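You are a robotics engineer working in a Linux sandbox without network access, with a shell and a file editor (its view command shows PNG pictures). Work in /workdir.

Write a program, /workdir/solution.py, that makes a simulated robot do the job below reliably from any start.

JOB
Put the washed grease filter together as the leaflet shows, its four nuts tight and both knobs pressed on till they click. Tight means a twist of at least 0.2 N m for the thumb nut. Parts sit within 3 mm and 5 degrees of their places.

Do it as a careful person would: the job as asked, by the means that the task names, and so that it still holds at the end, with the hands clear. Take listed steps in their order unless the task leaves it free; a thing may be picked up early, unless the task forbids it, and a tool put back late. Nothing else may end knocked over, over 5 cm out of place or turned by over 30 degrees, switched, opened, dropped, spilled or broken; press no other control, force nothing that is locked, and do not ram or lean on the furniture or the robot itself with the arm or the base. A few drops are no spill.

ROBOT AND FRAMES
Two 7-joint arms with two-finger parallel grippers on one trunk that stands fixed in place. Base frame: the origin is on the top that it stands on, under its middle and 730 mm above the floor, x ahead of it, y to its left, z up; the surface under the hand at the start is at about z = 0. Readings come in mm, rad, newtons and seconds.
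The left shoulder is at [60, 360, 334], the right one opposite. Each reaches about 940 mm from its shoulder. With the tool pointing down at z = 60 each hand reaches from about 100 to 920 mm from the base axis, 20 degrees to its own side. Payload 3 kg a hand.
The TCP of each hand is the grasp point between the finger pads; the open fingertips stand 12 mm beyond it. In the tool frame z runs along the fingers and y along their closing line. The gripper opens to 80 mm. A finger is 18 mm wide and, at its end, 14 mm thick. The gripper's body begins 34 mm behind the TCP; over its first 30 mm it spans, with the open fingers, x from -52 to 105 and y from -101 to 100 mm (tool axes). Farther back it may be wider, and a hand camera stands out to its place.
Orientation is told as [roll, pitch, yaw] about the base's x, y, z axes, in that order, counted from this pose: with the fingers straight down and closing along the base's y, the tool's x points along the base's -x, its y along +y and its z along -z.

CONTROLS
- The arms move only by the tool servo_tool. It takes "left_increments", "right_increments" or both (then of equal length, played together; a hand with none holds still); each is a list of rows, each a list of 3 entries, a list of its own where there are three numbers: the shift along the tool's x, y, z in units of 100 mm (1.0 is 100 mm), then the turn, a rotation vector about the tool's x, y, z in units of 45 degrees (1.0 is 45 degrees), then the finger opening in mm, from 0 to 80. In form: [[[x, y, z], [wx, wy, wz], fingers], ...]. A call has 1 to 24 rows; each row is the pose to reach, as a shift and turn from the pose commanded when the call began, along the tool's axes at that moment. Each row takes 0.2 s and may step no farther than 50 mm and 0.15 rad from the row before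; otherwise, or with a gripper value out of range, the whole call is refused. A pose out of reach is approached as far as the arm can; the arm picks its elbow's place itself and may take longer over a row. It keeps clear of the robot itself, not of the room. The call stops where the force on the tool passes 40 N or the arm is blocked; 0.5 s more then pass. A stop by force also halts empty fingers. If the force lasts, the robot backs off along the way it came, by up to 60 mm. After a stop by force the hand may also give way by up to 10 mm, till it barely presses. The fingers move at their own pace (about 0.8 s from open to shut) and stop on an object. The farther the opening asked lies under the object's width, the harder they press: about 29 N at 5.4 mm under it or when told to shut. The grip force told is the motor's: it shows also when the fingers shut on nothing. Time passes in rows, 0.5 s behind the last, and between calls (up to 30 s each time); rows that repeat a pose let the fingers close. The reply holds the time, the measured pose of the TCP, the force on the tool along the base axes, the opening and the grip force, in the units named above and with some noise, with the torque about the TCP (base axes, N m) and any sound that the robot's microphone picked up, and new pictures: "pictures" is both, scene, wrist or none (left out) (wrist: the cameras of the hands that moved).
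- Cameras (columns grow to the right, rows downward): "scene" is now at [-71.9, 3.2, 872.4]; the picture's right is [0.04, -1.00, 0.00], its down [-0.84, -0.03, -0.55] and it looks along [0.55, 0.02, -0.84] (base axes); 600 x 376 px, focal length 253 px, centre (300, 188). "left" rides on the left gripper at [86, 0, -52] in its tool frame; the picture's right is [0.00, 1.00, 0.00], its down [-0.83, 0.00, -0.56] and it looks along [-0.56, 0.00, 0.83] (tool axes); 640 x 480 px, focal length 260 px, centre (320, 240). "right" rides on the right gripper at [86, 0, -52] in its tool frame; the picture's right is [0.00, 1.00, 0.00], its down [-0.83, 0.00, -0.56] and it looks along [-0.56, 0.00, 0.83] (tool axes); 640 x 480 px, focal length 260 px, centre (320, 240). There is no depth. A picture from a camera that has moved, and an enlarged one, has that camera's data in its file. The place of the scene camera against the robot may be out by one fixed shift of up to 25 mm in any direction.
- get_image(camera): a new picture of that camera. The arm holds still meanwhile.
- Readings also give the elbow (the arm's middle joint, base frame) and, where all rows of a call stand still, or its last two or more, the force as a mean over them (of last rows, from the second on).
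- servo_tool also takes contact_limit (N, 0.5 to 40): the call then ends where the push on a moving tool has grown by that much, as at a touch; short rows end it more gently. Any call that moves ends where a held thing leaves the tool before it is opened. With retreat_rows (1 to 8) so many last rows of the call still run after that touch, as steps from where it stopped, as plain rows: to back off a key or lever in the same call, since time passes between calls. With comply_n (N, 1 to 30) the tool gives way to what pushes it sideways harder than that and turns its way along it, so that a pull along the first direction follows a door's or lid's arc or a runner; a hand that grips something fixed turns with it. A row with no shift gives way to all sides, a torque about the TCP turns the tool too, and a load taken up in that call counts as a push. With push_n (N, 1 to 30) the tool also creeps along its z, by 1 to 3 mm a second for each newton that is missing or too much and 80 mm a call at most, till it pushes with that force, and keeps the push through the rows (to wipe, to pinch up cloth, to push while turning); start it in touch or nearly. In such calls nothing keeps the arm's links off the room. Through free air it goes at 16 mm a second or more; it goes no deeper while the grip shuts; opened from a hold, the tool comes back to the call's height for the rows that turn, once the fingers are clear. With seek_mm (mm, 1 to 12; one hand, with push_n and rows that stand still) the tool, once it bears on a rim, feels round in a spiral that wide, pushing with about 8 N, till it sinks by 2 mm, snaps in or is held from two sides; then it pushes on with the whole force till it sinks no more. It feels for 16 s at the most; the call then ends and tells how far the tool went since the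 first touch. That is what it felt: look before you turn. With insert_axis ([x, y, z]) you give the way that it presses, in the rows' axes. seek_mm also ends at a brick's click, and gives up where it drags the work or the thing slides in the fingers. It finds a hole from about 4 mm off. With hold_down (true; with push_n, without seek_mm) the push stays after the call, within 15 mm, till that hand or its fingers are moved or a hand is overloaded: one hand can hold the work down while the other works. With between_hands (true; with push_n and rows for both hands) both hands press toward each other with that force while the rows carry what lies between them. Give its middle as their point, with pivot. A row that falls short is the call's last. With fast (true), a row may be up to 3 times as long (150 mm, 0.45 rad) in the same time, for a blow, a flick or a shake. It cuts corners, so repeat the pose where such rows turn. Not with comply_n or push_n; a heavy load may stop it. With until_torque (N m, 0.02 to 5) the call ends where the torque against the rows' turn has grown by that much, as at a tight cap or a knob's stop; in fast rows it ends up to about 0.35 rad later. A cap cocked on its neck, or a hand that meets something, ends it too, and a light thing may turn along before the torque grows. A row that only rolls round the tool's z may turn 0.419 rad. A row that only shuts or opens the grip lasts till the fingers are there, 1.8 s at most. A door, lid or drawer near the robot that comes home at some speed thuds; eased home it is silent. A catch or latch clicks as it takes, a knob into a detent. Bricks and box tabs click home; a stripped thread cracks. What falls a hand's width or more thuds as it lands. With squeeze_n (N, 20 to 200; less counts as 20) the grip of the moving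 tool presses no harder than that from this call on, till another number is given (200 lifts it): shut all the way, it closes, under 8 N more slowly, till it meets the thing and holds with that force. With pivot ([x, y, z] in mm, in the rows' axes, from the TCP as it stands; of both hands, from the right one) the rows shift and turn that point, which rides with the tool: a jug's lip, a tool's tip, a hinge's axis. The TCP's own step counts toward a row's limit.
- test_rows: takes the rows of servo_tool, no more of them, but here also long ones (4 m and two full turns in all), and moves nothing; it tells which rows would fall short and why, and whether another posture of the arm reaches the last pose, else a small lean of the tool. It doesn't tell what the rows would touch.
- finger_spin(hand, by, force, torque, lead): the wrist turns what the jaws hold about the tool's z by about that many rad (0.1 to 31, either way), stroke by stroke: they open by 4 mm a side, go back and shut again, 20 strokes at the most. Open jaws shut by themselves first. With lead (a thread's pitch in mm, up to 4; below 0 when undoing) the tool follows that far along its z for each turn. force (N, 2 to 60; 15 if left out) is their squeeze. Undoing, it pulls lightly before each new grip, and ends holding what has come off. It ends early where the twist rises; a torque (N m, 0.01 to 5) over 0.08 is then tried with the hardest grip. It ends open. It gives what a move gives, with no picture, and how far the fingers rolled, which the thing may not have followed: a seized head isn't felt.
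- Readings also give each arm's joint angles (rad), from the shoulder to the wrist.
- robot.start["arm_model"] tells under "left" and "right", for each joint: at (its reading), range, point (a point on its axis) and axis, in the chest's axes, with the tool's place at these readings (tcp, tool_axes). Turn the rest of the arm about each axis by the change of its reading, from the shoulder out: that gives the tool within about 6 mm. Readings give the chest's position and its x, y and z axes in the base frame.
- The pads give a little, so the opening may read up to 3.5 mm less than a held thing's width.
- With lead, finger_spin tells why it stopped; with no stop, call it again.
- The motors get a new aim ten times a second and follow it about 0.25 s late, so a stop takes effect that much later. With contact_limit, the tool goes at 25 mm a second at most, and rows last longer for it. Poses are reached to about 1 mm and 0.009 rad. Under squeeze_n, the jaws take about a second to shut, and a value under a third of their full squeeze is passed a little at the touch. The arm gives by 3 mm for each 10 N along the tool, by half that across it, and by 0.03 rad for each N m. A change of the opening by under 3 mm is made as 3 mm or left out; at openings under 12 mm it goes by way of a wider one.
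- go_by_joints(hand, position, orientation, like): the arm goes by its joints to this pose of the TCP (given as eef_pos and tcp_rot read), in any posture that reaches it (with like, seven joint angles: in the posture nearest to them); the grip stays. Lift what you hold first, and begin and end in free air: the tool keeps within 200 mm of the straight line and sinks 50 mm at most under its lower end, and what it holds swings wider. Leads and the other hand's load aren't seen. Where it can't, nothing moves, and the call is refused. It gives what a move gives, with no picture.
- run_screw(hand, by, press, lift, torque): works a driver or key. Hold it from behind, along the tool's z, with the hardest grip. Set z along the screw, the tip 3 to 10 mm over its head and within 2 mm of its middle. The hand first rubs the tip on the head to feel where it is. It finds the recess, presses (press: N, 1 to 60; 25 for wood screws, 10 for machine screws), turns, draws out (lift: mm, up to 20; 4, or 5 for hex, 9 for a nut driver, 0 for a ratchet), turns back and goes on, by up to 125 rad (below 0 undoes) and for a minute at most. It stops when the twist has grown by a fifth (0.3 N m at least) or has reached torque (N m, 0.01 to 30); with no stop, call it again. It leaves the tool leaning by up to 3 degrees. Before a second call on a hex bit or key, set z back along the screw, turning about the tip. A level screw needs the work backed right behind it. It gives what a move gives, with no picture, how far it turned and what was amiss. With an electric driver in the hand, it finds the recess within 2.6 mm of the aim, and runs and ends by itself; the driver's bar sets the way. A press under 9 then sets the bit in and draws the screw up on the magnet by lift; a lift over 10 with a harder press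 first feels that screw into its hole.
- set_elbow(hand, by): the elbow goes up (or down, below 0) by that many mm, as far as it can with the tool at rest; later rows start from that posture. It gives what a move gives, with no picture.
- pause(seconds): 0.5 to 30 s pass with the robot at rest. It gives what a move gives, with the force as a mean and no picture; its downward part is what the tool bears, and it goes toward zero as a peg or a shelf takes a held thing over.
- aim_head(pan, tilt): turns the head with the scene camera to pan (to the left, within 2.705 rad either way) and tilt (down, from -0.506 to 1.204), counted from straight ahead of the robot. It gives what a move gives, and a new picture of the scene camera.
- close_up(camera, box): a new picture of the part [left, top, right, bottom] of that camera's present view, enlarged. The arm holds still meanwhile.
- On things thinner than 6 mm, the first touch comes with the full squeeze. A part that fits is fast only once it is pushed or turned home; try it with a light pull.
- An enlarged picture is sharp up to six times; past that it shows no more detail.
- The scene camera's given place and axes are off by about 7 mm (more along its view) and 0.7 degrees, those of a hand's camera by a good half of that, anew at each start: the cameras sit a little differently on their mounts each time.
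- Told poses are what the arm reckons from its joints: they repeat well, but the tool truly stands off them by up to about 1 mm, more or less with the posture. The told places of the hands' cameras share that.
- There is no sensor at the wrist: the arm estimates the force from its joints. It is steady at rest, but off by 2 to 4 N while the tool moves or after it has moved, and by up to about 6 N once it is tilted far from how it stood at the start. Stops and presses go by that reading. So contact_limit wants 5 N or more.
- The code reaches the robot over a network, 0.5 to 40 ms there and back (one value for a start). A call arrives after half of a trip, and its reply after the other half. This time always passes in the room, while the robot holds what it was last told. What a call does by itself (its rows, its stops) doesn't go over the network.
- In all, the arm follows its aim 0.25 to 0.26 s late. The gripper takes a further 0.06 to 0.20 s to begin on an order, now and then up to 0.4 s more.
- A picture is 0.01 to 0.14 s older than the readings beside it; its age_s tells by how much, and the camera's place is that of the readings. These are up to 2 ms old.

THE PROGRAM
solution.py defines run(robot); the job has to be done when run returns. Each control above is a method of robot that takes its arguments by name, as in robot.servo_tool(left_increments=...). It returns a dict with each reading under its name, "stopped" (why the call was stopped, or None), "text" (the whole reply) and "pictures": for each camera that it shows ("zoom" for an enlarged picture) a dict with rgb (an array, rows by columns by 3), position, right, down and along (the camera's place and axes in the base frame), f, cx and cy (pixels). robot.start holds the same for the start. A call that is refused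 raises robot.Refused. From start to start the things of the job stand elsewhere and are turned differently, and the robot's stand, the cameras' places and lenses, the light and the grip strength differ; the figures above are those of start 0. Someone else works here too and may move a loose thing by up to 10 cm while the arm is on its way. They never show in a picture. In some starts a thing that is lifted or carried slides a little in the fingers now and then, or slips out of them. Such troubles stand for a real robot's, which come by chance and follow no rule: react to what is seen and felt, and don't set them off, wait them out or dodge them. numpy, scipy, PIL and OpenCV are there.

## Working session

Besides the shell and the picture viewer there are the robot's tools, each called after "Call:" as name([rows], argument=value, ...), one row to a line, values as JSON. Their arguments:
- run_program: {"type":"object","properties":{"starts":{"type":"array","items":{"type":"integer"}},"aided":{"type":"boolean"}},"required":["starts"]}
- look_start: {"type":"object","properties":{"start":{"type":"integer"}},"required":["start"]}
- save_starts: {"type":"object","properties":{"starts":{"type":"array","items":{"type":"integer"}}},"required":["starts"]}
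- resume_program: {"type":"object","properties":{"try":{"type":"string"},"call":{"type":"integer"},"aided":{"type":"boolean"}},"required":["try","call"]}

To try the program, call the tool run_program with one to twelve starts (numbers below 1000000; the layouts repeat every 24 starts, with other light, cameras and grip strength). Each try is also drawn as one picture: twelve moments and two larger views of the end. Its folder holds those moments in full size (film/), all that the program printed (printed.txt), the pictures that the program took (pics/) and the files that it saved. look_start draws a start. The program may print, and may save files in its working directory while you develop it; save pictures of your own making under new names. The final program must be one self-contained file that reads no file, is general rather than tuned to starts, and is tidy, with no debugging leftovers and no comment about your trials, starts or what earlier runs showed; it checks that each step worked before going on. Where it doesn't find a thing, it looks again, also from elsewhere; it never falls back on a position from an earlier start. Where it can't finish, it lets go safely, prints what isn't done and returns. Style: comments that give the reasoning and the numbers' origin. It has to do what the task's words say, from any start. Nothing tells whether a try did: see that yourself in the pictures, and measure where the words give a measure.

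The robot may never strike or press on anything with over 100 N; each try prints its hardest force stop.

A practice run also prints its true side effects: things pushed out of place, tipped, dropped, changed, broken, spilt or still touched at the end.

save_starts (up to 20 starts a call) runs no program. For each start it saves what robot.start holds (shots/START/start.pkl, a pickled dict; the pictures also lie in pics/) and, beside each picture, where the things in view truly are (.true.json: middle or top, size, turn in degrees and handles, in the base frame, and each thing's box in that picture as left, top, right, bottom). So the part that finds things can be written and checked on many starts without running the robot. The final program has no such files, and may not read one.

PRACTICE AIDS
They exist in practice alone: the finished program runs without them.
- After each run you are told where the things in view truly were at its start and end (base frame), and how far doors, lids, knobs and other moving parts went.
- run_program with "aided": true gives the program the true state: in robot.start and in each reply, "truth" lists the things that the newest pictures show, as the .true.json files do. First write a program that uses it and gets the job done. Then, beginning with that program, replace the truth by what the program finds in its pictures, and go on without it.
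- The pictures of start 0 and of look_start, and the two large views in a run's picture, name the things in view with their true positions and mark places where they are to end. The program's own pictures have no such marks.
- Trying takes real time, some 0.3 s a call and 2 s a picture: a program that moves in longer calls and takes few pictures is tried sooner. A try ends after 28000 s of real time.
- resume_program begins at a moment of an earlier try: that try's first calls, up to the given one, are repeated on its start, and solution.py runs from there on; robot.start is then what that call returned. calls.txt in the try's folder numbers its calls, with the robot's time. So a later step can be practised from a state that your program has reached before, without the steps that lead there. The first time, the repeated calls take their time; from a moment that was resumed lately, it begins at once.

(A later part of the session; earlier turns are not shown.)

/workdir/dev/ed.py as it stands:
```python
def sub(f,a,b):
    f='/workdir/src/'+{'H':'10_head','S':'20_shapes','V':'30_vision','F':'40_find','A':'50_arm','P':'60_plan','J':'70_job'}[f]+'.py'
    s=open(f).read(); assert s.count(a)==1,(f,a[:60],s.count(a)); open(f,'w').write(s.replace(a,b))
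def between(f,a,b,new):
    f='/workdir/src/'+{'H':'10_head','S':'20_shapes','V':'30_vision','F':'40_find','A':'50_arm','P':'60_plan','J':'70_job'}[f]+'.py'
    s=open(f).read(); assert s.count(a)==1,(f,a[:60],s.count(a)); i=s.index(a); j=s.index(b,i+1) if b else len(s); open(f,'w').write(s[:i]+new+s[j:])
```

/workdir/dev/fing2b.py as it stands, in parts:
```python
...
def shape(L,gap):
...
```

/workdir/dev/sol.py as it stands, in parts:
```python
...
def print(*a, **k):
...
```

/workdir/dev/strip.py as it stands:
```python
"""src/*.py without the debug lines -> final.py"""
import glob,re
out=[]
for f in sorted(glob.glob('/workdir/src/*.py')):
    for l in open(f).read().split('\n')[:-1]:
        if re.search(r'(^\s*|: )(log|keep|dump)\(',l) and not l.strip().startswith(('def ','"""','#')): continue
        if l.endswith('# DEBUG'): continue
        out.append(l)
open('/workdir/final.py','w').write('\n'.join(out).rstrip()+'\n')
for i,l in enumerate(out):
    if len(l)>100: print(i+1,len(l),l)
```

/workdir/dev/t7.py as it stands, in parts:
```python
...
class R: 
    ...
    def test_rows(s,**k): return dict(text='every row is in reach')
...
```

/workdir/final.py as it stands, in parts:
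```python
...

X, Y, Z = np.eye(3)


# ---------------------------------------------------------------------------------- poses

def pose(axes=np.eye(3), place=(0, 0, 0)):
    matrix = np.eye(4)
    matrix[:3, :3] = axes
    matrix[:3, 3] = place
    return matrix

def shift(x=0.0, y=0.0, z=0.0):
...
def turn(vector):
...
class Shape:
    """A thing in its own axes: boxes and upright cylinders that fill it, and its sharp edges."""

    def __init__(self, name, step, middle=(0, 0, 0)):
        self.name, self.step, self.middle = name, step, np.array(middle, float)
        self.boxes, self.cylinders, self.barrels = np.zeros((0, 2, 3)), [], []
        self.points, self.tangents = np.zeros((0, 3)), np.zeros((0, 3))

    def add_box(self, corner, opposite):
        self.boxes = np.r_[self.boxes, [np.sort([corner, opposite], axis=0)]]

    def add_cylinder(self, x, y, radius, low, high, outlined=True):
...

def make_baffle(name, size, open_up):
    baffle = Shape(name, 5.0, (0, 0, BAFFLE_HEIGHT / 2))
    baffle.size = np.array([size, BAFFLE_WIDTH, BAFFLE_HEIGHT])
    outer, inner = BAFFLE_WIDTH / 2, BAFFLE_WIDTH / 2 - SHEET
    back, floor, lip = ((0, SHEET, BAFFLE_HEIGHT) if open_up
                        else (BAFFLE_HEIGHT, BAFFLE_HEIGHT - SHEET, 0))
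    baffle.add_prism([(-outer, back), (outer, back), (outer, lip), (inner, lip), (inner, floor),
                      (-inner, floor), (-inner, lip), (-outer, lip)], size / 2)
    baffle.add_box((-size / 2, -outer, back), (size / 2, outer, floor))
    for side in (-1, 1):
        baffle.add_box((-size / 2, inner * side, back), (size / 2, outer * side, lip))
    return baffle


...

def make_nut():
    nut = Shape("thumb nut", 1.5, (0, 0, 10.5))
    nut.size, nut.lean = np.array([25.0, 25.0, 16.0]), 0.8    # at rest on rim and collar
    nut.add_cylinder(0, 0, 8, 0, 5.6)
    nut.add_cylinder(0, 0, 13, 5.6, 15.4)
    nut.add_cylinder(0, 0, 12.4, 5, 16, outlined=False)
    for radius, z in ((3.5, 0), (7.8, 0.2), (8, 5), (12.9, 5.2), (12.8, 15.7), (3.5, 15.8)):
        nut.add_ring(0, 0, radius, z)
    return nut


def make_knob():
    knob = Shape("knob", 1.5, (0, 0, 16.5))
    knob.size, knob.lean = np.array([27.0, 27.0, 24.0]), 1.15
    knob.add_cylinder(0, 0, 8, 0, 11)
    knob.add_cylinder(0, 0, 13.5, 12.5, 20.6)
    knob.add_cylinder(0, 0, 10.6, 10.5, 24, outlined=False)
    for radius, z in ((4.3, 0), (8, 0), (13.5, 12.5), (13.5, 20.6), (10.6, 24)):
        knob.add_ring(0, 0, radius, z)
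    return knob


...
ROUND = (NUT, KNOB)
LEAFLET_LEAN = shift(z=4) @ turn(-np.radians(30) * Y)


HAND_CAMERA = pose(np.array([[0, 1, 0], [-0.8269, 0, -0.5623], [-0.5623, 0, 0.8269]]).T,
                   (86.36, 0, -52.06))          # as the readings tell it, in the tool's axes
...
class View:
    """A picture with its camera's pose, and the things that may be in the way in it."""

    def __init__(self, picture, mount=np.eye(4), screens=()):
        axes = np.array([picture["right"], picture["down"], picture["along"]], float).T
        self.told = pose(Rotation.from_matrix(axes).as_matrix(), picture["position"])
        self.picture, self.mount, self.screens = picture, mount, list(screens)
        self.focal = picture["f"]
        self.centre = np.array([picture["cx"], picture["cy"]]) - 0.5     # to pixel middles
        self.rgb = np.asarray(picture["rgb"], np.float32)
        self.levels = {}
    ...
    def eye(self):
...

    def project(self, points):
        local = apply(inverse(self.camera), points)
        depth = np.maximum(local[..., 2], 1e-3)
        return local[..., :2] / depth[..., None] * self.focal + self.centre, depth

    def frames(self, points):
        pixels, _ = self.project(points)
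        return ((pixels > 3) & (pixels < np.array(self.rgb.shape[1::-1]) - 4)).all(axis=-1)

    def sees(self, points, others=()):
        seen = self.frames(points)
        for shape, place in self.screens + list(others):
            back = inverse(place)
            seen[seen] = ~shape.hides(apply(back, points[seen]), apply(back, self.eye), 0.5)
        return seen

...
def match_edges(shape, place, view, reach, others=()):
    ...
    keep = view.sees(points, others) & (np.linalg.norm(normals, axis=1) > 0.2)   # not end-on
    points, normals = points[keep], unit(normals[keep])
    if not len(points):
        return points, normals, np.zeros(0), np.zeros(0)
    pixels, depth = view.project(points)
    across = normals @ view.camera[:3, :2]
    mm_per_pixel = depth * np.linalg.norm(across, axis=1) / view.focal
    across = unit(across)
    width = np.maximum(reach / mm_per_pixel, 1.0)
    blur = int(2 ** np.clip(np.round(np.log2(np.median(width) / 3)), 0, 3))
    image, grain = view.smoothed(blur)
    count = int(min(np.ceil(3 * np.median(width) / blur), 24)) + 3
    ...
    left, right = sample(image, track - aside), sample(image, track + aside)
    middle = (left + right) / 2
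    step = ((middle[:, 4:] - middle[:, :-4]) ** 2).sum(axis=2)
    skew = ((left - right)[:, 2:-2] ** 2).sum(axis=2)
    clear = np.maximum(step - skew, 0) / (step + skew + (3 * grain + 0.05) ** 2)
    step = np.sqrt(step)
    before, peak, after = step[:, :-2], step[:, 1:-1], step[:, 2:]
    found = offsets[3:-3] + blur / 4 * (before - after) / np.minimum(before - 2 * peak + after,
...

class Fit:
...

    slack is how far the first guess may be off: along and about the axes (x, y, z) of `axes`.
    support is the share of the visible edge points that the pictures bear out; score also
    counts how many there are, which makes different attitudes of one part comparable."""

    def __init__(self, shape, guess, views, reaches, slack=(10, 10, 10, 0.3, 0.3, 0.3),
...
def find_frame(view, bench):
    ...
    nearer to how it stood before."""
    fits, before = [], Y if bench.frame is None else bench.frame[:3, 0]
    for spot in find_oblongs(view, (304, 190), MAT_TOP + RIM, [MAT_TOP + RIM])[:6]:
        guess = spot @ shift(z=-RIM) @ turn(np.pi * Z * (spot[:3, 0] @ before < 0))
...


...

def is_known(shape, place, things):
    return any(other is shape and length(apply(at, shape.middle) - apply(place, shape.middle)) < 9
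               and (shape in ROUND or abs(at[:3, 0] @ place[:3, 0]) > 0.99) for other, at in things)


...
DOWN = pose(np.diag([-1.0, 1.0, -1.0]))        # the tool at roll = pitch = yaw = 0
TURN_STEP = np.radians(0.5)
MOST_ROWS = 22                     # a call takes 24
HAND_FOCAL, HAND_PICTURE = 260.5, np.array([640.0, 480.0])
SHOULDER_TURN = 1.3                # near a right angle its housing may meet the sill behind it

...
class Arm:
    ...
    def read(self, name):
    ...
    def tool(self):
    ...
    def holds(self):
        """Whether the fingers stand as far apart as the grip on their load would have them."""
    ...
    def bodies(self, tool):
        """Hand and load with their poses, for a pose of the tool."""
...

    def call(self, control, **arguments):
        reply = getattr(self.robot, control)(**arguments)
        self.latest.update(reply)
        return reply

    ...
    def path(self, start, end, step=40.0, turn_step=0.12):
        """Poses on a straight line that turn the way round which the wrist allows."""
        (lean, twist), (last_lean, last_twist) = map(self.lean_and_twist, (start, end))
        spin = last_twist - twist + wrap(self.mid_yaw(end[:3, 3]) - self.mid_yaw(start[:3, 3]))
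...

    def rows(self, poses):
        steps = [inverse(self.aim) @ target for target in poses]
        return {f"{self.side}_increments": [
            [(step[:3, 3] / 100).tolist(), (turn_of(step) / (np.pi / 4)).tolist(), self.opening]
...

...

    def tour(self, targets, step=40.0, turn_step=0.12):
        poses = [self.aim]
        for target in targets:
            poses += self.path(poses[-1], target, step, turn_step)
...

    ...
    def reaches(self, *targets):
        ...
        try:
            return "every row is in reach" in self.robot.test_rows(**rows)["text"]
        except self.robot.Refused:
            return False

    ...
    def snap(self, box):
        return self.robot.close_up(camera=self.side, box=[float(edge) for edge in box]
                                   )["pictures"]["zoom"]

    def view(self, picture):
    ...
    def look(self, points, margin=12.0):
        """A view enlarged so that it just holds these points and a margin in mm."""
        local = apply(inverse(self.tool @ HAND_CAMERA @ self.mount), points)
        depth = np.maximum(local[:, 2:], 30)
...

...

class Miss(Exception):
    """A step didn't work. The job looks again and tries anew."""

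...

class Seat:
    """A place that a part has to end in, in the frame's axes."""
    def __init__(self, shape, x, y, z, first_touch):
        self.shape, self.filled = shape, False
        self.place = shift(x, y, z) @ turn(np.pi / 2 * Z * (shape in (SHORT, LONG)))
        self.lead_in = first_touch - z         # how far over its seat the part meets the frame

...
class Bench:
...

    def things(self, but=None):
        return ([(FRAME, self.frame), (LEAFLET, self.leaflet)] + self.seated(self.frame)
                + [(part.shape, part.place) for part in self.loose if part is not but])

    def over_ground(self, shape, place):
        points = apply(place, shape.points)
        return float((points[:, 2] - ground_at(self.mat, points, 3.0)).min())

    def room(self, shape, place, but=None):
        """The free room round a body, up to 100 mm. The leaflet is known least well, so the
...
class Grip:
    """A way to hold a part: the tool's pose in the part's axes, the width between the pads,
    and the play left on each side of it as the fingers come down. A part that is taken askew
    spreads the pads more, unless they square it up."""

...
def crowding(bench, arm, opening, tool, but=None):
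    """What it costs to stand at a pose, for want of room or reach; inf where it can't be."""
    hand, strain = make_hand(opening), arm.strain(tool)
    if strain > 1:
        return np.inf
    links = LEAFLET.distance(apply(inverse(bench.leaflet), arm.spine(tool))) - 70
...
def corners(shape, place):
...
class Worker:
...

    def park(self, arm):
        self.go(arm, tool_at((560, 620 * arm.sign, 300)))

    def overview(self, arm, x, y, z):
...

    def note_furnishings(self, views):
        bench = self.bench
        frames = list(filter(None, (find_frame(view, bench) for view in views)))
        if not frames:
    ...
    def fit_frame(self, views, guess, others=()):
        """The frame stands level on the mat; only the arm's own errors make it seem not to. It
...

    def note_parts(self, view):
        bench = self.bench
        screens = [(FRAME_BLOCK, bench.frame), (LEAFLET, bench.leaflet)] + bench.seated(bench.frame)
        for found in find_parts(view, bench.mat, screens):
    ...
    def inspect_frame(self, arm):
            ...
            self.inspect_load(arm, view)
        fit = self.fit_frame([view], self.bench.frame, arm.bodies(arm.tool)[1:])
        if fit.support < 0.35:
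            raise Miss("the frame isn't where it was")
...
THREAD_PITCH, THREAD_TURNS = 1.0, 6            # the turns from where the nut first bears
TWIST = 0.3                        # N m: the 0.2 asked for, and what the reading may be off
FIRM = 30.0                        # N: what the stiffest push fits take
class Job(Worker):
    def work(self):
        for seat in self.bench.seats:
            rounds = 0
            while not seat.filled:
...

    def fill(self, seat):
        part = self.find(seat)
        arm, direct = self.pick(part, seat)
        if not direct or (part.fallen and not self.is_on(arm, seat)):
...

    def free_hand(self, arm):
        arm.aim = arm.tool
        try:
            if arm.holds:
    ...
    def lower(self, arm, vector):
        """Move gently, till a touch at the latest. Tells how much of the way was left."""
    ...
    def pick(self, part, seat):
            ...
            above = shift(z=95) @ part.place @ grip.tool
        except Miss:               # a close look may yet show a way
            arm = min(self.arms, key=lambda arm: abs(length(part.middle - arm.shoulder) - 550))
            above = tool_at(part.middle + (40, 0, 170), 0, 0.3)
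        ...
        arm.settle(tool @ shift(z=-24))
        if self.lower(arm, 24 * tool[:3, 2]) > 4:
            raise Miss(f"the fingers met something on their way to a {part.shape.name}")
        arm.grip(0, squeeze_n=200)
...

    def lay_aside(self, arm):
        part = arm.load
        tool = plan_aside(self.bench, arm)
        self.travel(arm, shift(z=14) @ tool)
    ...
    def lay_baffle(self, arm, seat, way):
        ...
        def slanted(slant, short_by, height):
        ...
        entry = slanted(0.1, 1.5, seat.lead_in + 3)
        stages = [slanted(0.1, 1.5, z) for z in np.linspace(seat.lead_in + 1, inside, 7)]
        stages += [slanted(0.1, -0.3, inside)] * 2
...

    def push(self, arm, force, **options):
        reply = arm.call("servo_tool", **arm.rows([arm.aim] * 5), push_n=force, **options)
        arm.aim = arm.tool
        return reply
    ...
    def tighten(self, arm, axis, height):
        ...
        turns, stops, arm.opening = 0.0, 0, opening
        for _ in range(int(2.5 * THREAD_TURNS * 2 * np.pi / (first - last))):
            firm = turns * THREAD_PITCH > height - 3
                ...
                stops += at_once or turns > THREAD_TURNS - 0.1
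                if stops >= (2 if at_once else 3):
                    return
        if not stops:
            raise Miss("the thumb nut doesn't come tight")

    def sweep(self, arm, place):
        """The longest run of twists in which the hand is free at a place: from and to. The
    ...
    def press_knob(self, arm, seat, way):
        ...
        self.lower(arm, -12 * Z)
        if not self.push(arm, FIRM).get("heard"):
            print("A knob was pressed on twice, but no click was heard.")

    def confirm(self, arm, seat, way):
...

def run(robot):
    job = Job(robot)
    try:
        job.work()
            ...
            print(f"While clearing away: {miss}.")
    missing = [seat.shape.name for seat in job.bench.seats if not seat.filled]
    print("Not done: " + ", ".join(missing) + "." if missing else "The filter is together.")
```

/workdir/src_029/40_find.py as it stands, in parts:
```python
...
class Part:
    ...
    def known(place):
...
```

```bash
cd /workdir; cp -r src src_044; cat > /tmp/e6.py <<'E'
from ed import *
# --- refusals, unheard click
between("P","class Miss(Exception):","class Seat:","")
sub("H","""X, Y, Z = np.eye(3)
""",'''X, Y, Z = np.eye(3)


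class Miss(Exception):
    """A step didn't work. The job looks again and tries anew."""


class Lost(Exception):
    """A part can't be found or brought to its place, so the job can't go on."""
''')
sub("A","""    def call(self, control, **arguments):
        reply = getattr(self.robot, control)(**arguments)
""",'''    def ask(self, control, **arguments):
        try:
            return getattr(self.robot, control)(**arguments)
        except self.robot.Refused as refusal:
            raise Miss(f"{control} was refused: {refusal}") from refusal

    def call(self, control, **arguments):
        """Use a control that moves the robot, and keep its readings."""
        reply = self.ask(control, **arguments)
''')
sub("A","""            return "every row is in reach" in self.robot.test_rows(**rows)["text"]
        except self.robot.Refused:""","""            return "every row is in reach" in self.ask("test_rows", **rows)["text"]
        except Miss:""")
sub("A","""        except self.robot.Refused:
            print(f"The {self.side}""","""        except Miss:
            print(f"The {self.side}""")
sub("A","""        return self.robot.close_up(camera=self.side, box=[float(edge) for edge in box]
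                                   )["pictures"]["zoom"]
""","""        reply = self.ask("close_up", camera=self.side, box=[float(edge) for edge in box])
        return reply["pictures"]["zoom"]
""")
sub("P","""        self.shape, self.filled = shape, False
""","""        self.shape, self.filled = shape, False
        self.doubtful = False                  # the part is there, but not known to be fast
""")
sub("J","""        if not self.push(arm, FIRM).get("heard"):
            print("A knob was pressed on twice, but no click was heard.")
""","""        seat.doubtful = not self.push(arm, FIRM).get("heard")
        if seat.doubtful:
            print("A knob was pressed on twice, but no click was heard.")
""")
sub("J","""    missing = [seat.shape.name for seat in job.bench.seats if not seat.filled]
    print("Not done: " + ", ".join(missing) + "." if missing else "The filter is together.")
""","""    undone = [seat.shape.name for seat in job.bench.seats if seat.doubtful or not seat.filled]
    print("Not done: " + ", ".join(undone) + "." if undone else "The filter is together.")
""")
sub("J","""def run(robot):
""",'''def run(robot):
    """Do the job. However it ends, empty both hands and move them clear."""
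''')
# --- comments
sub("S",'''    """A thing in its own axes: boxes and upright cylinders that fill it, and its sharp edges."""
''','''    """A thing in its own axes: boxes and upright cylinders that fill it, and its sharp edges
    as points that lie `step` apart. A fit turns it about its `middle`."""
''')
sub("S","""def make_baffle(name, size, open_up):
""",'''def make_baffle(name, size, open_up):
    """A channel of sheet steel that lies along x."""
''')
sub("S","""def make_nut():
""",'''def make_nut():
    """A wide head on a narrow collar. Its rounded edges show about 0.2 mm inside the corners."""
''')
sub("S","""def make_knob():
""",'''def make_knob():
    """A rounded head on a stem that has the hole for the pin."""
''')
sub("S","nut.size, nut.lean = np.array([25.0, 25.0, 16.0]), 0.8    # at rest on rim and collar","nut.size, nut.lean = np.array([25.0, 25.0, 16.0]), 0.8        # its tilt on rim and collar")
sub("S","knob.size, knob.lean = np.array([27.0, 27.0, 24.0]), 1.15","knob.size, knob.lean = np.array([27.0, 27.0, 24.0]), 1.15     # its tilt on rim and stem")
sub("S","""LEAFLET_LEAN = shift(z=4) @ turn(-np.radians(30) * Y)


HAND_CAMERA""","""LEAFLET_LEAN = shift(z=4) @ turn(-np.radians(30) * Y)         # how its stand holds it
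HAND_CAMERA""")
sub("V",'''    """A picture with its camera's pose, and the things that may be in the way in it."""
''','''    """A picture with its camera's told pose, the true pose in that one (mount), and the things
    that may be in the way in it (screens)."""
''')
sub("V","""    def project(self, points):
""",'''    def project(self, points):
        """The pixels and depths of some points."""
''')
sub("V","""    def frames(self, points):
""",'''    def frames(self, points):
        """Which points lie within the picture."""
''')
sub("V","""    def sees(self, points, others=()):
""",'''    def sees(self, points, others=()):
        """Which points lie within the picture and not behind anything."""
''')
sub("V","""    width = np.maximum(reach / mm_per_pixel, 1.0)
""","""    # A wider search takes a more blurred picture, so that some ten samples each way span it.
    width = np.maximum(reach / mm_per_pixel, 1.0)
""")
sub("V","""    middle = (left + right) / 2
""","""    # An edge is clear where the picture changes across it, but not along it or by mere grain.
    middle = (left + right) / 2
""")
sub("V","""    step = np.sqrt(step)
""","""    # A parabola through each peak places it finely. Near and strong peaks are preferred.
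    step = np.sqrt(step)
""")
sub("V","""    slack is how far the first guess may be off: along and about the axes (x, y, z) of `axes`.
    support is the share of the visible edge points that the pictures bear out; score also
    counts how many there are, which makes different attitudes of one part comparable.\"\"\"
""","""    reaches are how far the edges are sought in each round, from coarse to fine. slack is how
    far the first guess may be off: along and about the axes (x, y, z) of `axes`.

    support is the share of the visible edge points that the pictures bear out. Steel on steel
    has edges without contrast, so a right pose gets 0.5 to 0.9, less from afar, while chance
    gives up to about 0.3; the limits in this program lie between. score is the sum of what the
    points have over chance, which makes different attitudes of one part comparable.\"\"\"
""")
sub("F","""    fits, before = [], Y if bench.frame is None else bench.frame[:3, 0]
""","""    fits, before = [], (Y if bench.frame is None else bench.frame[:3, 0])
""")
sub("F","""def is_known(shape, place, things):
""",'''def is_known(shape, place, things):
    """Whether one of the things is such a part, and nearer than two of them can lie."""
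''')
sub("A","""TURN_STEP = np.radians(0.5)
MOST_ROWS = 22                     # a call takes 24
HAND_FOCAL, HAND_PICTURE = 260.5, np.array([640.0, 480.0])
""","""TURN_STEP = np.radians(0.5)        # the finest turn that the motors aim at
MOST_ROWS = 22                     # a call takes 24
HAND_FOCAL, HAND_PICTURE = 260.5, np.array([640.0, 480.0])     # px; only to aim close-ups
""")
sub("A","""    def rows(self, poses):
""",'''    def rows(self, poses):
        """Poses as servo_tool takes them: from the aim, in units of 100 mm and 45 degrees."""
''')
sub("A","""    def tour(self, targets, step=40.0, turn_step=0.12):
""",'''    def tour(self, targets, step=40.0, turn_step=0.12):
        """The paths from the aim through some poses in turn."""
''')
sub("A","""        \"\"\"Poses on a straight line that turn the way round which the wrist allows.\"\"\"
""","""        \"\"\"Poses on a straight line that turn the way round which the wrist allows. The steps
        keep a fifth under a row's limits of 50 mm and 0.15 rad.\"\"\"
""")
sub("A","""        \"\"\"A view enlarged so that it just holds these points and a margin in mm.\"\"\"
""","""        \"\"\"A view that just holds these points and a margin in mm, enlarged six times at most.\"\"\"
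""")
sub("P","""    def things(self, but=None):
""",'''    def things(self, but=None):
        """Shape and pose of everything that stands on mat or table."""
''')
sub("P","""    def over_ground(self, shape, place):
""",'''    def over_ground(self, shape, place):
        """The gap under a body. The mat is taken 3 mm wider, since it is known no better."""
''')
sub("P","""    and the play left on each side of it as the fingers come down. A part that is taken askew
    spreads the pads more, unless they square it up.\"\"\"""","""    and the play left on each side of it as the fingers come down. A part that is taken askew
    spreads the pads more, unless they square it up. Costs only rank the ways; one unit weighs
    about as much as a millimetre less of room.\"\"\"""")
sub("P","""    \"\"\"What it costs to stand at a pose, for want of room or reach; inf where it can't be.\"\"\"
""","""    \"\"\"What it costs to stand at a pose, for want of room or reach; inf where it can't be.
    1 mm of room is needed and 6 mm are plenty. The ground's height is known best, so a third
    of that does there; the arm's links, taken as 70 mm in radius, want ten times as much.\"\"\"
""")
sub("J","""    def park(self, arm):
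""",'''    def park(self, arm):
        """Out beside the mat, clear of the other arm and of its views."""
''')
sub("J","""    def note_furnishings(self, views):
""",'''    def note_furnishings(self, views):
        """Find frame, mat and leaflet in some views. Tells whether all are known."""
''')
sub("J","""    def note_parts(self, view):
""",'''    def note_parts(self, view):
        """Add what a view shows to the loose parts. Of two at one place, the surer one stays."""
''')
sub("J","""    def work(self):
""",'''    def work(self):
        """Fill the seats in their order, each one before the next is begun."""
''')
sub("J","""    def fill(self, seat):
""",'''    def fill(self, seat):
        """Bring a part to a seat, or else lay it down so that it can be brought there next."""
''')
sub("J","""    def free_hand(self, arm):
""",'''    def free_hand(self, arm):
        """Set down whatever a hand still holds."""
''')
sub("J","""    def lay_aside(self, arm):
""",'''    def lay_aside(self, arm):
        """Set the load down on the mat; the last 14 mm go by touch."""
''')
sub("J","""    def push(self, arm, force, **options):
""",'''    def push(self, arm, force, **options):
        """Press along the tool for a second (five rows), or as long as a search takes."""
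''')
sub("J","""        fit = self.fit_frame([view], self.bench.frame, arm.bodies(arm.tool)[1:])
""","""        fit = self.fit_frame([view], self.bench.frame, arm.bodies(arm.tool)[1:])
""")
sub("J","""        if self.lower(arm, 24 * tool[:3, 2]) > 4:
""","""        if self.lower(arm, 24 * tool[:3, 2]) > 4:      # less may be fingertips on the mat
""")
sub("J","""            # Near the mat""","""            # Near the mat""") if False else None
sub("J","""        stages = [slanted(0.1, 1.5, z)""","""        # It ends 0.3 mm against the wall and 1 mm down, which the arm's give takes up.
        stages = [slanted(0.1, 1.5, z)""")
sub("J","""        for _ in range(int(2.5 * THREAD_TURNS""","""        # Strokes for well over twice the turns, since light ones may slip.
        for _ in range(int(2.5 * THREAD_TURNS""")
E
PYTHONPATH=dev python3 /tmp/e6.py; python3 dev/strip.py; python3 dev/lint.py; grep -niE "start [0-9]|trial|earlier run|debug|log\(|keep\(|open\(" final.py; python3 - <<'E'
import ast
T=ast.parse(open('/workdir/final.py').read())
L=open('/workdir/final.py').read().split('\n')
# two blank lines before top-level defs and section rules
for i,l in enumerate(L):
    if (l.startswith(('def ','class ','@','# ---'))) and i>2 and not L[i-1].startswith(('@','#')) and not (L[i-1]=='' and (L[i-2]=='' or L[i-2].startswith('# ---'))): print('spacing',i+1,l[:40])
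    if l=='' and L[i-1]=='' and L[i-2]=='': print('3 blanks',i+1)
E
wc -l final.py
```

```text
613:    red, green, blue = np.moveaxis(np.log(plan.rgb + 12), 2, 0)
731:    red, green, _ = np.log(sample(view.rgb, view.project(points)[0][None])[0] + 12).T
spacing 361 # --------------------------------------
2213 final.py
```

```bash
cd /workdir; cat > /tmp/e7.py <<'E'
from ed import *
sub("J","""                if stops >= (2 if at_once else 3):
                    return
        if not stops:
            raise Miss("the thumb nut doesn't come tight")
""","""                if stops >= (2 if at_once else 3):
                    break
        if not stops:
            raise Miss("the thumb nut doesn't come tight")
        print(f"A thumb nut is tight: {turns:.1f} turns, {stops} stops at {TWIST} N m.")
""")
s=open('/workdir/src/20_shapes.py').read().rstrip()+"\n\n\n"; open('/workdir/src/20_shapes.py','w').write(s)
E
PYTHONPATH=dev python3 /tmp/e7.py; python3 dev/strip.py; python3 dev/lint.py; sed -n 356,364p final.py; cp final.py solution.py; python3 -c "import solution"; sed -n '/def screw_nut/,/def confirm/p' solution.py
```

```text
                       ((-9.51, 6.31, -5.80), (-9.50, 0.61, -5.65)),
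                       ((7.06, 10.34, 10.81), (6.09, 3.33, 11.41))):
        for side in (-1, 1):
            fingers.add_line(*((np.array([start, end]) + opening / 2 * Y) * (1, side, 1)))
    return fingers


# ------------------------------------------------------------------- pictures and edge fits

    def screw_nut(self, arm, seat, way):
        """The nut slips 10 mm over the stud before it meets the thread."""
        height = self.put_over(arm, seat, way)
        # Pads that took the nut squarely tell its axis better than the camera does.
        axis = apply(arm.tool @ arm.held, NUT.size[2] * Z)
        if length(axis[:2] - arm.tool[:2, 3]) < 2.5:
            axis[:2] = arm.tool[:2, 3]
        self.let_go(arm)
        unhindered(arm.move(tool_at(axis, heading(-arm.tool[:3, 0]))))
        self.tighten(arm, axis, height)

    def tighten(self, arm, axis, height):
        """Turn the nut down, stroke by stroke. The grip is light at first, so that it slips
        before it harms the thread. The nut is tight when the twist has stopped firm strokes twice,
        the last one at its very start, or else three times. The twist that the moving arm reckons
        can also rise by itself, so a later stop counts only once the thread is used up. And not
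        every stroke on a tight nut is stopped, since a weak grip slips at about that twist."""
        first, last = self.sweep(arm, axis - height * Z)
        lowest, opening = axis[2] - height + 0.5, NUT.size[0] + 8
        turns, stops, arm.opening = 0.0, 0, opening
        # Strokes for well over twice the turns, since light ones may slip.
        for _ in range(int(2.5 * THREAD_TURNS * 2 * np.pi / (first - last))):
            firm = turns * THREAD_PITCH > height - 3
            unhindered(arm.roll(axis, first, 0))
            arm.grip(0, squeeze_n=40 if firm else 20)
            if abs(arm.gap - NUT.size[0]) > 3.5:
                raise Miss("the thumb nut isn't between the fingers")
            sink = min(axis[2] - lowest, THREAD_PITCH * (first - last) / (2 * np.pi))
            reply = arm.roll(axis, last, sink, until_torque=TWIST)
            stroke = first - arm.lean_and_twist(arm.tool)[1]
            turns += stroke / (2 * np.pi)
            # The arm gives by 0.15 mm for each newton sideways, which tells of an axis that is off.
            force = np.array(arm.read("wrist_force")) * (1, 1, 0)
            axis = np.r_[axis[:2], max(arm.tool[2, 3], lowest)] + 0.12 * force * (length(force) > 5)
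            arm.grip(opening, squeeze_n=200)
            if firm and "torque grew" in (reply["stopped"] or ""):
                at_once = stroke < 0.8         # the arm runs on by 0.5 rad after a stop
                stops += at_once or turns > THREAD_TURNS - 0.1
                if stops >= (2 if at_once else 3):
                    break
        if not stops:
            raise Miss("the thumb nut doesn't come tight")
        print(f"A thumb nut is tight: {turns:.1f} turns, {stops} stops at {TWIST} N m.")

    def sweep(self, arm, place):
        """The longest run of twists in which the hand is free at a place: from and to. The
        shoulder turns along with the hand, which may cost up to half of that run."""
        runs = [[]]
        for twist in np.linspace(2.6, -2.6, 27):
            tool = tool_at(place, arm.mid_yaw(place) + twist)
            if separation(make_hand(40.0), tool, LEAFLET, self.bench.leaflet) > 6:
                runs[-1].append((twist, tool))
            else:
                runs.append([])
        run = max(runs, key=len)
        if len(run) < 5:
            raise Miss("there is no room to turn the thumb nut")
        twists, tools = zip(*run)
        turns = np.array(arm.shoulder_turns(arm.tour(tools[:1]) + list(tools))[-len(run):])
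        return np.array(twists)[turns <= max(SHOULDER_TURN, np.median(turns))][[0, -1]]

    def press_knob(self, arm, seat, way):
        """The knob slips over the pin till 1 mm is left, and snaps home under a firm push."""
        self.put_over(arm, seat, way)
        if self.push(arm, FIRM, comply_n=3).get("heard"):
            return
        # The pads may have slid along the knob. Shut fingertips on its top can't.
        self.let_go(arm)
        top = apply(self.bench.frame @ way, KNOB.size[2] * Z)
        unhindered(arm.move(tool_at(top + 20 * Z, heading(-arm.tool[:3, 0]))))
        arm.grip(0)
        self.lower(arm, -12 * Z)
        seat.doubtful = not self.push(arm, FIRM).get("heard")
        if seat.doubtful:
            print("A knob was pressed on twice, but no click was heard.")

    def confirm(self, arm, seat, way):
```

```bash
cd /workdir; cat > /tmp/e8.py <<'E'
from ed import *
between("J",'''        """Turn the nut down, stroke by stroke.''',"        first, last = self.sweep(",'''        """Turn the nut down, stroke by stroke. The grip is light at first, so that it slips
        before it harms the thread. The twist that the moving arm reckons can rise by itself, so a
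        stop counts only at a stroke's very start, or once the thread is used up. The nut is tight
        after two such stops if the last came at once, else after three. Not every stroke on a
        tight nut is stopped, since a weak grip slips at about that twist."""
''')
E
PYTHONPATH=dev python3 /tmp/e8.py; python3 dev/strip.py; python3 dev/lint.py; cp final.py solution.py; python3 -c "import solution"; md5sum solution.py
```

```text
484cc6f174d1690e4fc47d422aca7d28  solution.py
```

Call:
run_program(starts=[96,101,103,104,105,107])

```text
start 96: the program ran to its end; ended at 994 s after 647 calls; force stops 0; side effects: none; picture: runs/045_start96/film.png
truly, at the start (base frame, mm): filter frame middle [452.0, 25.0, 37.0], turned 90.0 degrees; short baffle middle [663.0, -289.0, 16.0], turned -2.0 degrees; short baffle middle [580.0, -232.0, 16.0], turned -180.0 degrees; short baffle middle [514.0, -233.0, 16.0], turned -180.0 degrees; short baffle middle [448.0, -233.0, 16.0], turned -180.0 degrees; short baffle middle [382.0, -233.0, 16.0], turned -180.0 degrees; long baffle middle [601.0, 480.0, 12.0], turned -89.0 degrees; long baffle middle [540.0, 298.0, 16.0], turned -180.0 degrees; long baffle middle [470.0, 297.0, 16.0], turned -180.0 degrees; long baffle middle [372.0, 302.0, 16.0], turned 161.0 degrees; clamp bar middle [663.0, 113.0, 18.0], turned -88.0 degrees; clamp bar middle [591.0, 26.0, 18.0], turned 90.0 degrees; lifting knob middle [411.0, -345.0, 20.0], turned -18.0 degrees; lifting knob middle [548.0, -355.0, 20.0], turned 1.0 degrees; thumb nut middle [607.0, 375.0, 16.0], turned -173.0 degrees; thumb nut middle [679.0, 347.0, 16.0], turned -130.0 degrees
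truly, at the end (base frame, mm): filter frame middle [452.0, 26.0, 37.0], turned 90.0 degrees; short baffle middle [452.0, 26.0, 24.0], turned 90.0 degrees; short baffle middle [451.0, 81.0, 24.0], turned 90.0 degrees; short baffle middle [451.0, 138.0, 24.0], turned -90.0 degrees; short baffle middle [452.0, -86.0, 24.0], turned 90.0 degrees; short baffle middle [451.0, -30.0, 24.0], turned -90.0 degrees; long baffle middle [452.0, 54.0, 32.0], turned 90.0 degrees; long baffle middle [452.0, 110.0, 32.0], turned -89.0 degrees; long baffle middle [453.0, -59.0, 32.0], turned -90.0 degrees; long baffle middle [453.0, -2.0, 32.0], turned -90.0 degrees; clamp bar middle [526.0, 26.0, 49.0], turned -90.0 degrees; clamp bar middle [377.0, 24.0, 49.0], turned 91.0 degrees; lifting knob middle [377.0, 24.0, 61.0], turned 72.0 degrees; lifting knob middle [526.0, 26.0, 61.0], turned 91.0 degrees; thumb nut middle [379.0, -116.0, 57.0], turned 5.0 degrees; thumb nut middle [525.0, 167.0, 57.0], turned 77.0 degrees
A thumb nut is tight: 6.2 turns, 2 stops at 0.3 N m.
A thumb nut is tight: 6.1 turns, 2 stops at 0.3 N m.
A thumb nut is tight: 6.1 turns, 2 stops at 0.3 N m.
A thumb nut is tight: 6.1 turns, 2 stops at 0.3 N m.
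The filter is together.

start 101: the program ran to its end; ended at 996 s after 694 calls; force stops 1, the hardest at 40 N; side effects: none; picture: runs/045_start101/film.png
truly, at the start (base frame, mm): filter frame middle [445.0, 30.0, 37.0], turned 90.0 degrees; short baffle middle [637.0, -229.0, 16.0], turned 180.0 degrees; short baffle middle [571.0, -229.0, 16.0], turned 180.0 degrees; short baffle middle [505.0, -229.0, 16.0], turned 180.0 degrees; short baffle middle [439.0, -228.0, 16.0], turned 180.0 degrees; short baffle middle [358.0, -382.0, 16.0], turned -45.0 degrees; long baffle middle [606.0, 301.0, 16.0], turned 180.0 degrees; long baffle middle [536.0, 301.0, 16.0], turned 180.0 degrees; long baffle middle [466.0, 301.0, 16.0], turned 180.0 degrees; long baffle middle [396.0, 302.0, 16.0], turned 180.0 degrees; clamp bar middle [640.0, 29.0, 18.0], turned 90.0 degrees; clamp bar middle [584.0, 29.0, 18.0], turned 90.0 degrees; lifting knob middle [486.0, -399.0, 20.0], turned -170.0 degrees; lifting knob middle [648.0, -373.0, 20.0], turned -100.0 degrees; thumb nut middle [495.0, 434.0, 16.0], turned -177.0 degrees; thumb nut middle [666.0, 380.0, 16.0], turned 15.0 degrees
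truly, at the end (base frame, mm): filter frame middle [443.0, 30.0, 37.0], turned 90.0 degrees; short baffle middle [443.0, 86.0, 24.0], turned 90.0 degrees; short baffle middle [443.0, -25.0, 24.0], turned -90.0 degrees; short baffle middle [444.0, 142.0, 24.0], turned 90.0 degrees; short baffle middle [444.0, -82.0, 24.0], turned 90.0 degrees; short baffle middle [443.0, 30.0, 24.0], turned -90.0 degrees; long baffle middle [443.0, 57.0, 32.0], turned -90.0 degrees; long baffle middle [443.0, 2.0, 32.0], turned -90.0 degrees; long baffle middle [443.0, -54.0, 32.0], turned -90.0 degrees; long baffle middle [444.0, 114.0, 32.0], turned -90.0 degrees; clamp bar middle [518.0, 29.0, 49.0], turned 90.0 degrees; clamp bar middle [370.0, 31.0, 49.0], turned 90.0 degrees; lifting knob middle [370.0, 31.0, 61.0], turned -80.0 degrees; lifting knob middle [518.0, 29.0, 61.0], turned -9.0 degrees; thumb nut middle [370.0, -111.0, 57.0], turned 0.0 degrees; thumb nut middle [517.0, 171.0, 57.0], turned -77.0 degrees
A thumb nut is tight: 6.1 turns, 2 stops at 0.3 N m.
A thumb nut is tight: 6.1 turns, 2 stops at 0.3 N m.
A thumb nut is tight: 6.1 turns, 2 stops at 0.3 N m.
A thumb nut is tight: 6.1 turns, 2 stops at 0.3 N m.
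The filter is together.

start 103: the program ran to its end; ended at 1202 s after 770 calls; force stops 0; side effects: none; picture: runs/045_start103/film.png
truly, at the start (base frame, mm): filter frame middle [445.0, 22.0, 37.0], turned 90.0 degrees; short baffle middle [637.0, -235.0, 16.0], turned -180.0 degrees; short baffle middle [571.0, -235.0, 16.0], turned -180.0 degrees; short baffle middle [505.0, -236.0, 16.0], turned -180.0 degrees; short baffle middle [595.0, -441.0, 15.0], turned 105.0 degrees; short baffle middle [364.0, -272.0, 16.0], turned -178.0 degrees; long baffle middle [605.0, 295.0, 16.0], turned -180.0 degrees; long baffle middle [535.0, 295.0, 16.0], turned -180.0 degrees; long baffle middle [656.0, 477.0, 16.0], turned -175.0 degrees; long baffle middle [339.0, 478.0, 16.0], turned -133.0 degrees; clamp bar middle [640.0, 23.0, 18.0], turned 90.0 degrees; clamp bar middle [584.0, 23.0, 18.0], turned 90.0 degrees; lifting knob middle [636.0, -341.0, 20.0], turned -107.0 degrees; lifting knob middle [415.0, -381.0, 20.0], turned -150.0 degrees; thumb nut middle [663.0, 311.0, 16.0], turned 47.0 degrees; thumb nut middle [487.0, 349.0, 16.0], turned 24.0 degrees
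truly, at the end (base frame, mm): filter frame middle [444.0, 22.0, 37.0], turned 90.0 degrees; short baffle middle [445.0, 79.0, 24.0], turned 90.0 degrees; short baffle middle [444.0, 134.0, 24.0], turned 90.0 degrees; short baffle middle [445.0, -89.0, 24.0], turned -90.0 degrees; short baffle middle [445.0, 22.0, 24.0], turned -90.0 degrees; short baffle middle [444.0, -34.0, 24.0], turned -90.0 degrees; long baffle middle [445.0, 106.0, 32.0], turned -90.0 degrees; long baffle middle [445.0, -62.0, 32.0], turned -90.0 degrees; long baffle middle [445.0, -5.0, 32.0], turned 90.0 degrees; long baffle middle [444.0, 50.0, 32.0], turned -90.0 degrees; clamp bar middle [518.0, 22.0, 49.0], turned 90.0 degrees; clamp bar middle [371.0, 23.0, 49.0], turned 90.0 degrees; lifting knob middle [518.0, 22.0, 61.0], turned -17.0 degrees; lifting knob middle [371.0, 23.0, 61.0], turned -59.0 degrees; thumb nut middle [518.0, 163.0, 57.0], turned -78.0 degrees; thumb nut middle [370.0, 163.0, 57.0], turned -130.0 degrees
Trying again: the short baffle has slid too far in the fingers.
A thumb nut is tight: 6.2 turns, 2 stops at 0.3 N m.
A thumb nut is tight: 6.2 turns, 2 stops at 0.3 N m.
A thumb nut is tight: 7.0 turns, 2 stops at 0.3 N m.
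A thumb nut is tight: 6.0 turns, 2 stops at 0.3 N m.
The filter is together.

start 104: the program ran to its end; ended at 1133 s after 809 calls; force stops 0; side effects: none; picture: runs/045_start104/film.png
truly, at the start (base frame, mm): filter frame middle [435.0, -87.0, 37.0], turned 90.0 degrees; short baffle middle [628.0, -344.0, 16.0], turned -180.0 degrees; short baffle middle [577.0, -516.0, 16.0], turned -171.0 degrees; short baffle middle [531.0, -359.0, 16.0], turned -177.0 degrees; short baffle middle [430.0, -345.0, 16.0], turned -180.0 degrees; short baffle middle [364.0, -346.0, 16.0], turned -180.0 degrees; long baffle middle [594.0, 185.0, 16.0], turned -180.0 degrees; long baffle middle [524.0, 185.0, 16.0], turned -180.0 degrees; long baffle middle [454.0, 185.0, 16.0], turned -180.0 degrees; long baffle middle [384.0, 185.0, 16.0], turned -180.0 degrees; clamp bar middle [630.0, -86.0, 18.0], turned 90.0 degrees; clamp bar middle [574.0, -87.0, 18.0], turned 90.0 degrees; lifting knob middle [388.0, -488.0, 20.0], turned -37.0 degrees; lifting knob middle [267.0, -386.0, 12.0], turned 167.0 degrees; thumb nut middle [677.0, 199.0, 12.0], turned -5.0 degrees; thumb nut middle [514.0, 388.0, 13.0], turned -175.0 degrees
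truly, at the end (base frame, mm): filter frame middle [434.0, -88.0, 37.0], turned 90.0 degrees; short baffle middle [433.0, -32.0, 24.0], turned 90.0 degrees; short baffle middle [433.0, -88.0, 24.0], turned -90.0 degrees; short baffle middle [435.0, -144.0, 24.0], turned -90.0 degrees; short baffle middle [434.0, -199.0, 24.0], turned -90.0 degrees; short baffle middle [433.0, 24.0, 24.0], turned 90.0 degrees; long baffle middle [433.0, -60.0, 32.0], turned -90.0 degrees; long baffle middle [434.0, -116.0, 32.0], turned -90.0 degrees; long baffle middle [434.0, -172.0, 32.0], turned -90.0 degrees; long baffle middle [433.0, -4.0, 32.0], turned -89.0 degrees; clamp bar middle [508.0, -87.0, 49.0], turned 90.0 degrees; clamp bar middle [360.0, -88.0, 49.0], turned 90.0 degrees; lifting knob middle [508.0, -87.0, 61.0], turned 54.0 degrees; lifting knob middle [360.0, -88.0, 61.0], turned -176.0 degrees; thumb nut middle [509.0, -228.0, 57.0], turned -27.0 degrees; thumb nut middle [508.0, 54.0, 57.0], turned -147.0 degrees
A thumb nut is tight: 6.1 turns, 2 stops at 0.3 N m.
A thumb nut is tight: 6.8 turns, 2 stops at 0.3 N m.
A thumb nut is tight: 6.1 turns, 3 stops at 0.3 N m.
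A thumb nut is tight: 7.0 turns, 2 stops at 0.3 N m.
The filter is together.

start 105: the program ran to its end; ended at 979 s after 671 calls; force stops 0; side effects: none; picture: runs/045_start105/film.png
truly, at the start (base frame, mm): filter frame middle [449.0, 40.0, 37.0], turned 90.0 degrees; short baffle middle [640.0, -219.0, 16.0], turned 180.0 degrees; short baffle middle [574.0, -219.0, 16.0], turned 180.0 degrees; short baffle middle [508.0, -219.0, 16.0], turned 180.0 degrees; short baffle middle [378.0, -210.0, 16.0], turned 32.0 degrees; short baffle middle [380.0, -365.0, 16.0], turned 169.0 degrees; long baffle middle [610.0, 311.0, 16.0], turned 180.0 degrees; long baffle middle [540.0, 311.0, 16.0], turned 180.0 degrees; long baffle middle [376.0, 348.0, 16.0], turned 100.0 degrees; long baffle middle [344.0, 479.0, 12.0], turned 3.0 degrees; clamp bar middle [644.0, 39.0, 18.0], turned 90.0 degrees; clamp bar middle [589.0, 48.0, 18.0], turned 92.0 degrees; lifting knob middle [625.0, -359.0, 20.0], turned 101.0 degrees; lifting knob middle [495.0, -408.0, 20.0], turned 5.0 degrees; thumb nut middle [669.0, 230.0, 16.0], turned -27.0 degrees; thumb nut middle [428.0, 437.0, 16.0], turned -138.0 degrees
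truly, at the end (base frame, mm): filter frame middle [448.0, 40.0, 37.0], turned 90.0 degrees; short baffle middle [448.0, 96.0, 24.0], turned -91.0 degrees; short baffle middle [448.0, -16.0, 24.0], turned -91.0 degrees; short baffle middle [449.0, 153.0, 24.0], turned 89.0 degrees; short baffle middle [447.0, -71.0, 24.0], turned -91.0 degrees; short baffle middle [447.0, 40.0, 24.0], turned -91.0 degrees; long baffle middle [449.0, 12.0, 32.0], turned -90.0 degrees; long baffle middle [447.0, -44.0, 32.0], turned -91.0 degrees; long baffle middle [449.0, 124.0, 32.0], turned 90.0 degrees; long baffle middle [448.0, 69.0, 32.0], turned 90.0 degrees; clamp bar middle [521.0, 40.0, 49.0], turned 90.0 degrees; clamp bar middle [375.0, 40.0, 49.0], turned 89.0 degrees; lifting knob middle [375.0, 40.0, 61.0], turned -169.0 degrees; lifting knob middle [521.0, 40.0, 61.0], turned 96.0 degrees; thumb nut middle [373.0, -100.0, 57.0], turned -152.0 degrees; thumb nut middle [523.0, 180.0, 57.0], turned 66.0 degrees
A thumb nut is tight: 6.2 turns, 2 stops at 0.3 N m.
A thumb nut is tight: 7.7 turns, 2 stops at 0.3 N m.
A thumb nut is tight: 6.2 turns, 2 stops at 0.3 N m.
A thumb nut is tight: 6.1 turns, 2 stops at 0.3 N m.
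The filter is together.

start 107: the program ran to its end; ended at 1054 s after 712 calls; force stops 0; side effects: none; picture: runs/045_start107/film.png
truly, at the start (base frame, mm): filter frame middle [446.0, 13.0, 37.0], turned 91.0 degrees; short baffle middle [649.0, -285.0, 16.0], turned -7.0 degrees; short baffle middle [583.0, -330.0, 16.0], turned 2.0 degrees; short baffle middle [510.0, -244.0, 16.0], turned -179.0 degrees; short baffle middle [444.0, -245.0, 16.0], turned -179.0 degrees; short baffle middle [332.0, -315.0, 16.0], turned -50.0 degrees; long baffle middle [602.0, 288.0, 16.0], turned -179.0 degrees; long baffle middle [333.0, 304.0, 12.0], turned -175.0 degrees; long baffle middle [521.0, 312.0, 16.0], turned 169.0 degrees; long baffle middle [374.0, 476.0, 12.0], turned -88.0 degrees; clamp bar middle [641.0, 16.0, 18.0], turned 91.0 degrees; clamp bar middle [585.0, 15.0, 18.0], turned 91.0 degrees; lifting knob middle [655.0, -392.0, 20.0], turned 64.0 degrees; lifting knob middle [620.0, -442.0, 20.0], turned -24.0 degrees; thumb nut middle [411.0, 384.0, 16.0], turned -22.0 degrees; thumb nut middle [653.0, 316.0, 16.0], turned -77.0 degrees
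truly, at the end (base frame, mm): filter frame middle [444.0, 14.0, 37.0], turned 90.0 degrees; short baffle middle [444.0, 71.0, 24.0], turned -90.0 degrees; short baffle middle [445.0, 15.0, 24.0], turned 90.0 degrees; short baffle middle [443.0, 126.0, 24.0], turned 91.0 degrees; short baffle middle [446.0, -97.0, 24.0], turned -90.0 degrees; short baffle middle [446.0, -41.0, 24.0], turned 90.0 degrees; long baffle middle [444.0, 98.0, 32.0], turned -90.0 degrees; long baffle middle [445.0, -13.0, 32.0], turned 91.0 degrees; long baffle middle [446.0, -70.0, 32.0], turned -89.0 degrees; long baffle middle [445.0, 42.0, 32.0], turned -89.0 degrees; clamp bar middle [519.0, 15.0, 49.0], turned 91.0 degrees; clamp bar middle [371.0, 13.0, 49.0], turned 90.0 degrees; lifting knob middle [371.0, 13.0, 61.0], turned 153.0 degrees; lifting knob middle [519.0, 15.0, 61.0], turned -174.0 degrees; thumb nut middle [372.0, -127.0, 57.0], turned 165.0 degrees; thumb nut middle [517.0, 156.0, 57.0], turned 135.0 degrees
A thumb nut is tight: 8.0 turns, 2 stops at 0.3 N m.
A thumb nut is tight: 7.5 turns, 3 stops at 0.3 N m.
A thumb nut is tight: 6.9 turns, 2 stops at 0.3 N m.
A thumb nut is tight: 7.8 turns, 3 stops at 0.3 N m.
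The filter is together.
```

```bash
cd /workdir && md5sum solution.py final.py && wc -l solution.py && ls
```

```text
484cc6f174d1690e4fc47d422aca7d28  solution.py
484cc6f174d1690e4fc47d422aca7d28  final.py
2216 solution.py
dev
final.py
log.txt
pics
runs
shots
solution.py
src
src_020
src_025
src_029
src_034
src_039
src_041
src_042
src_044
start0
v
```

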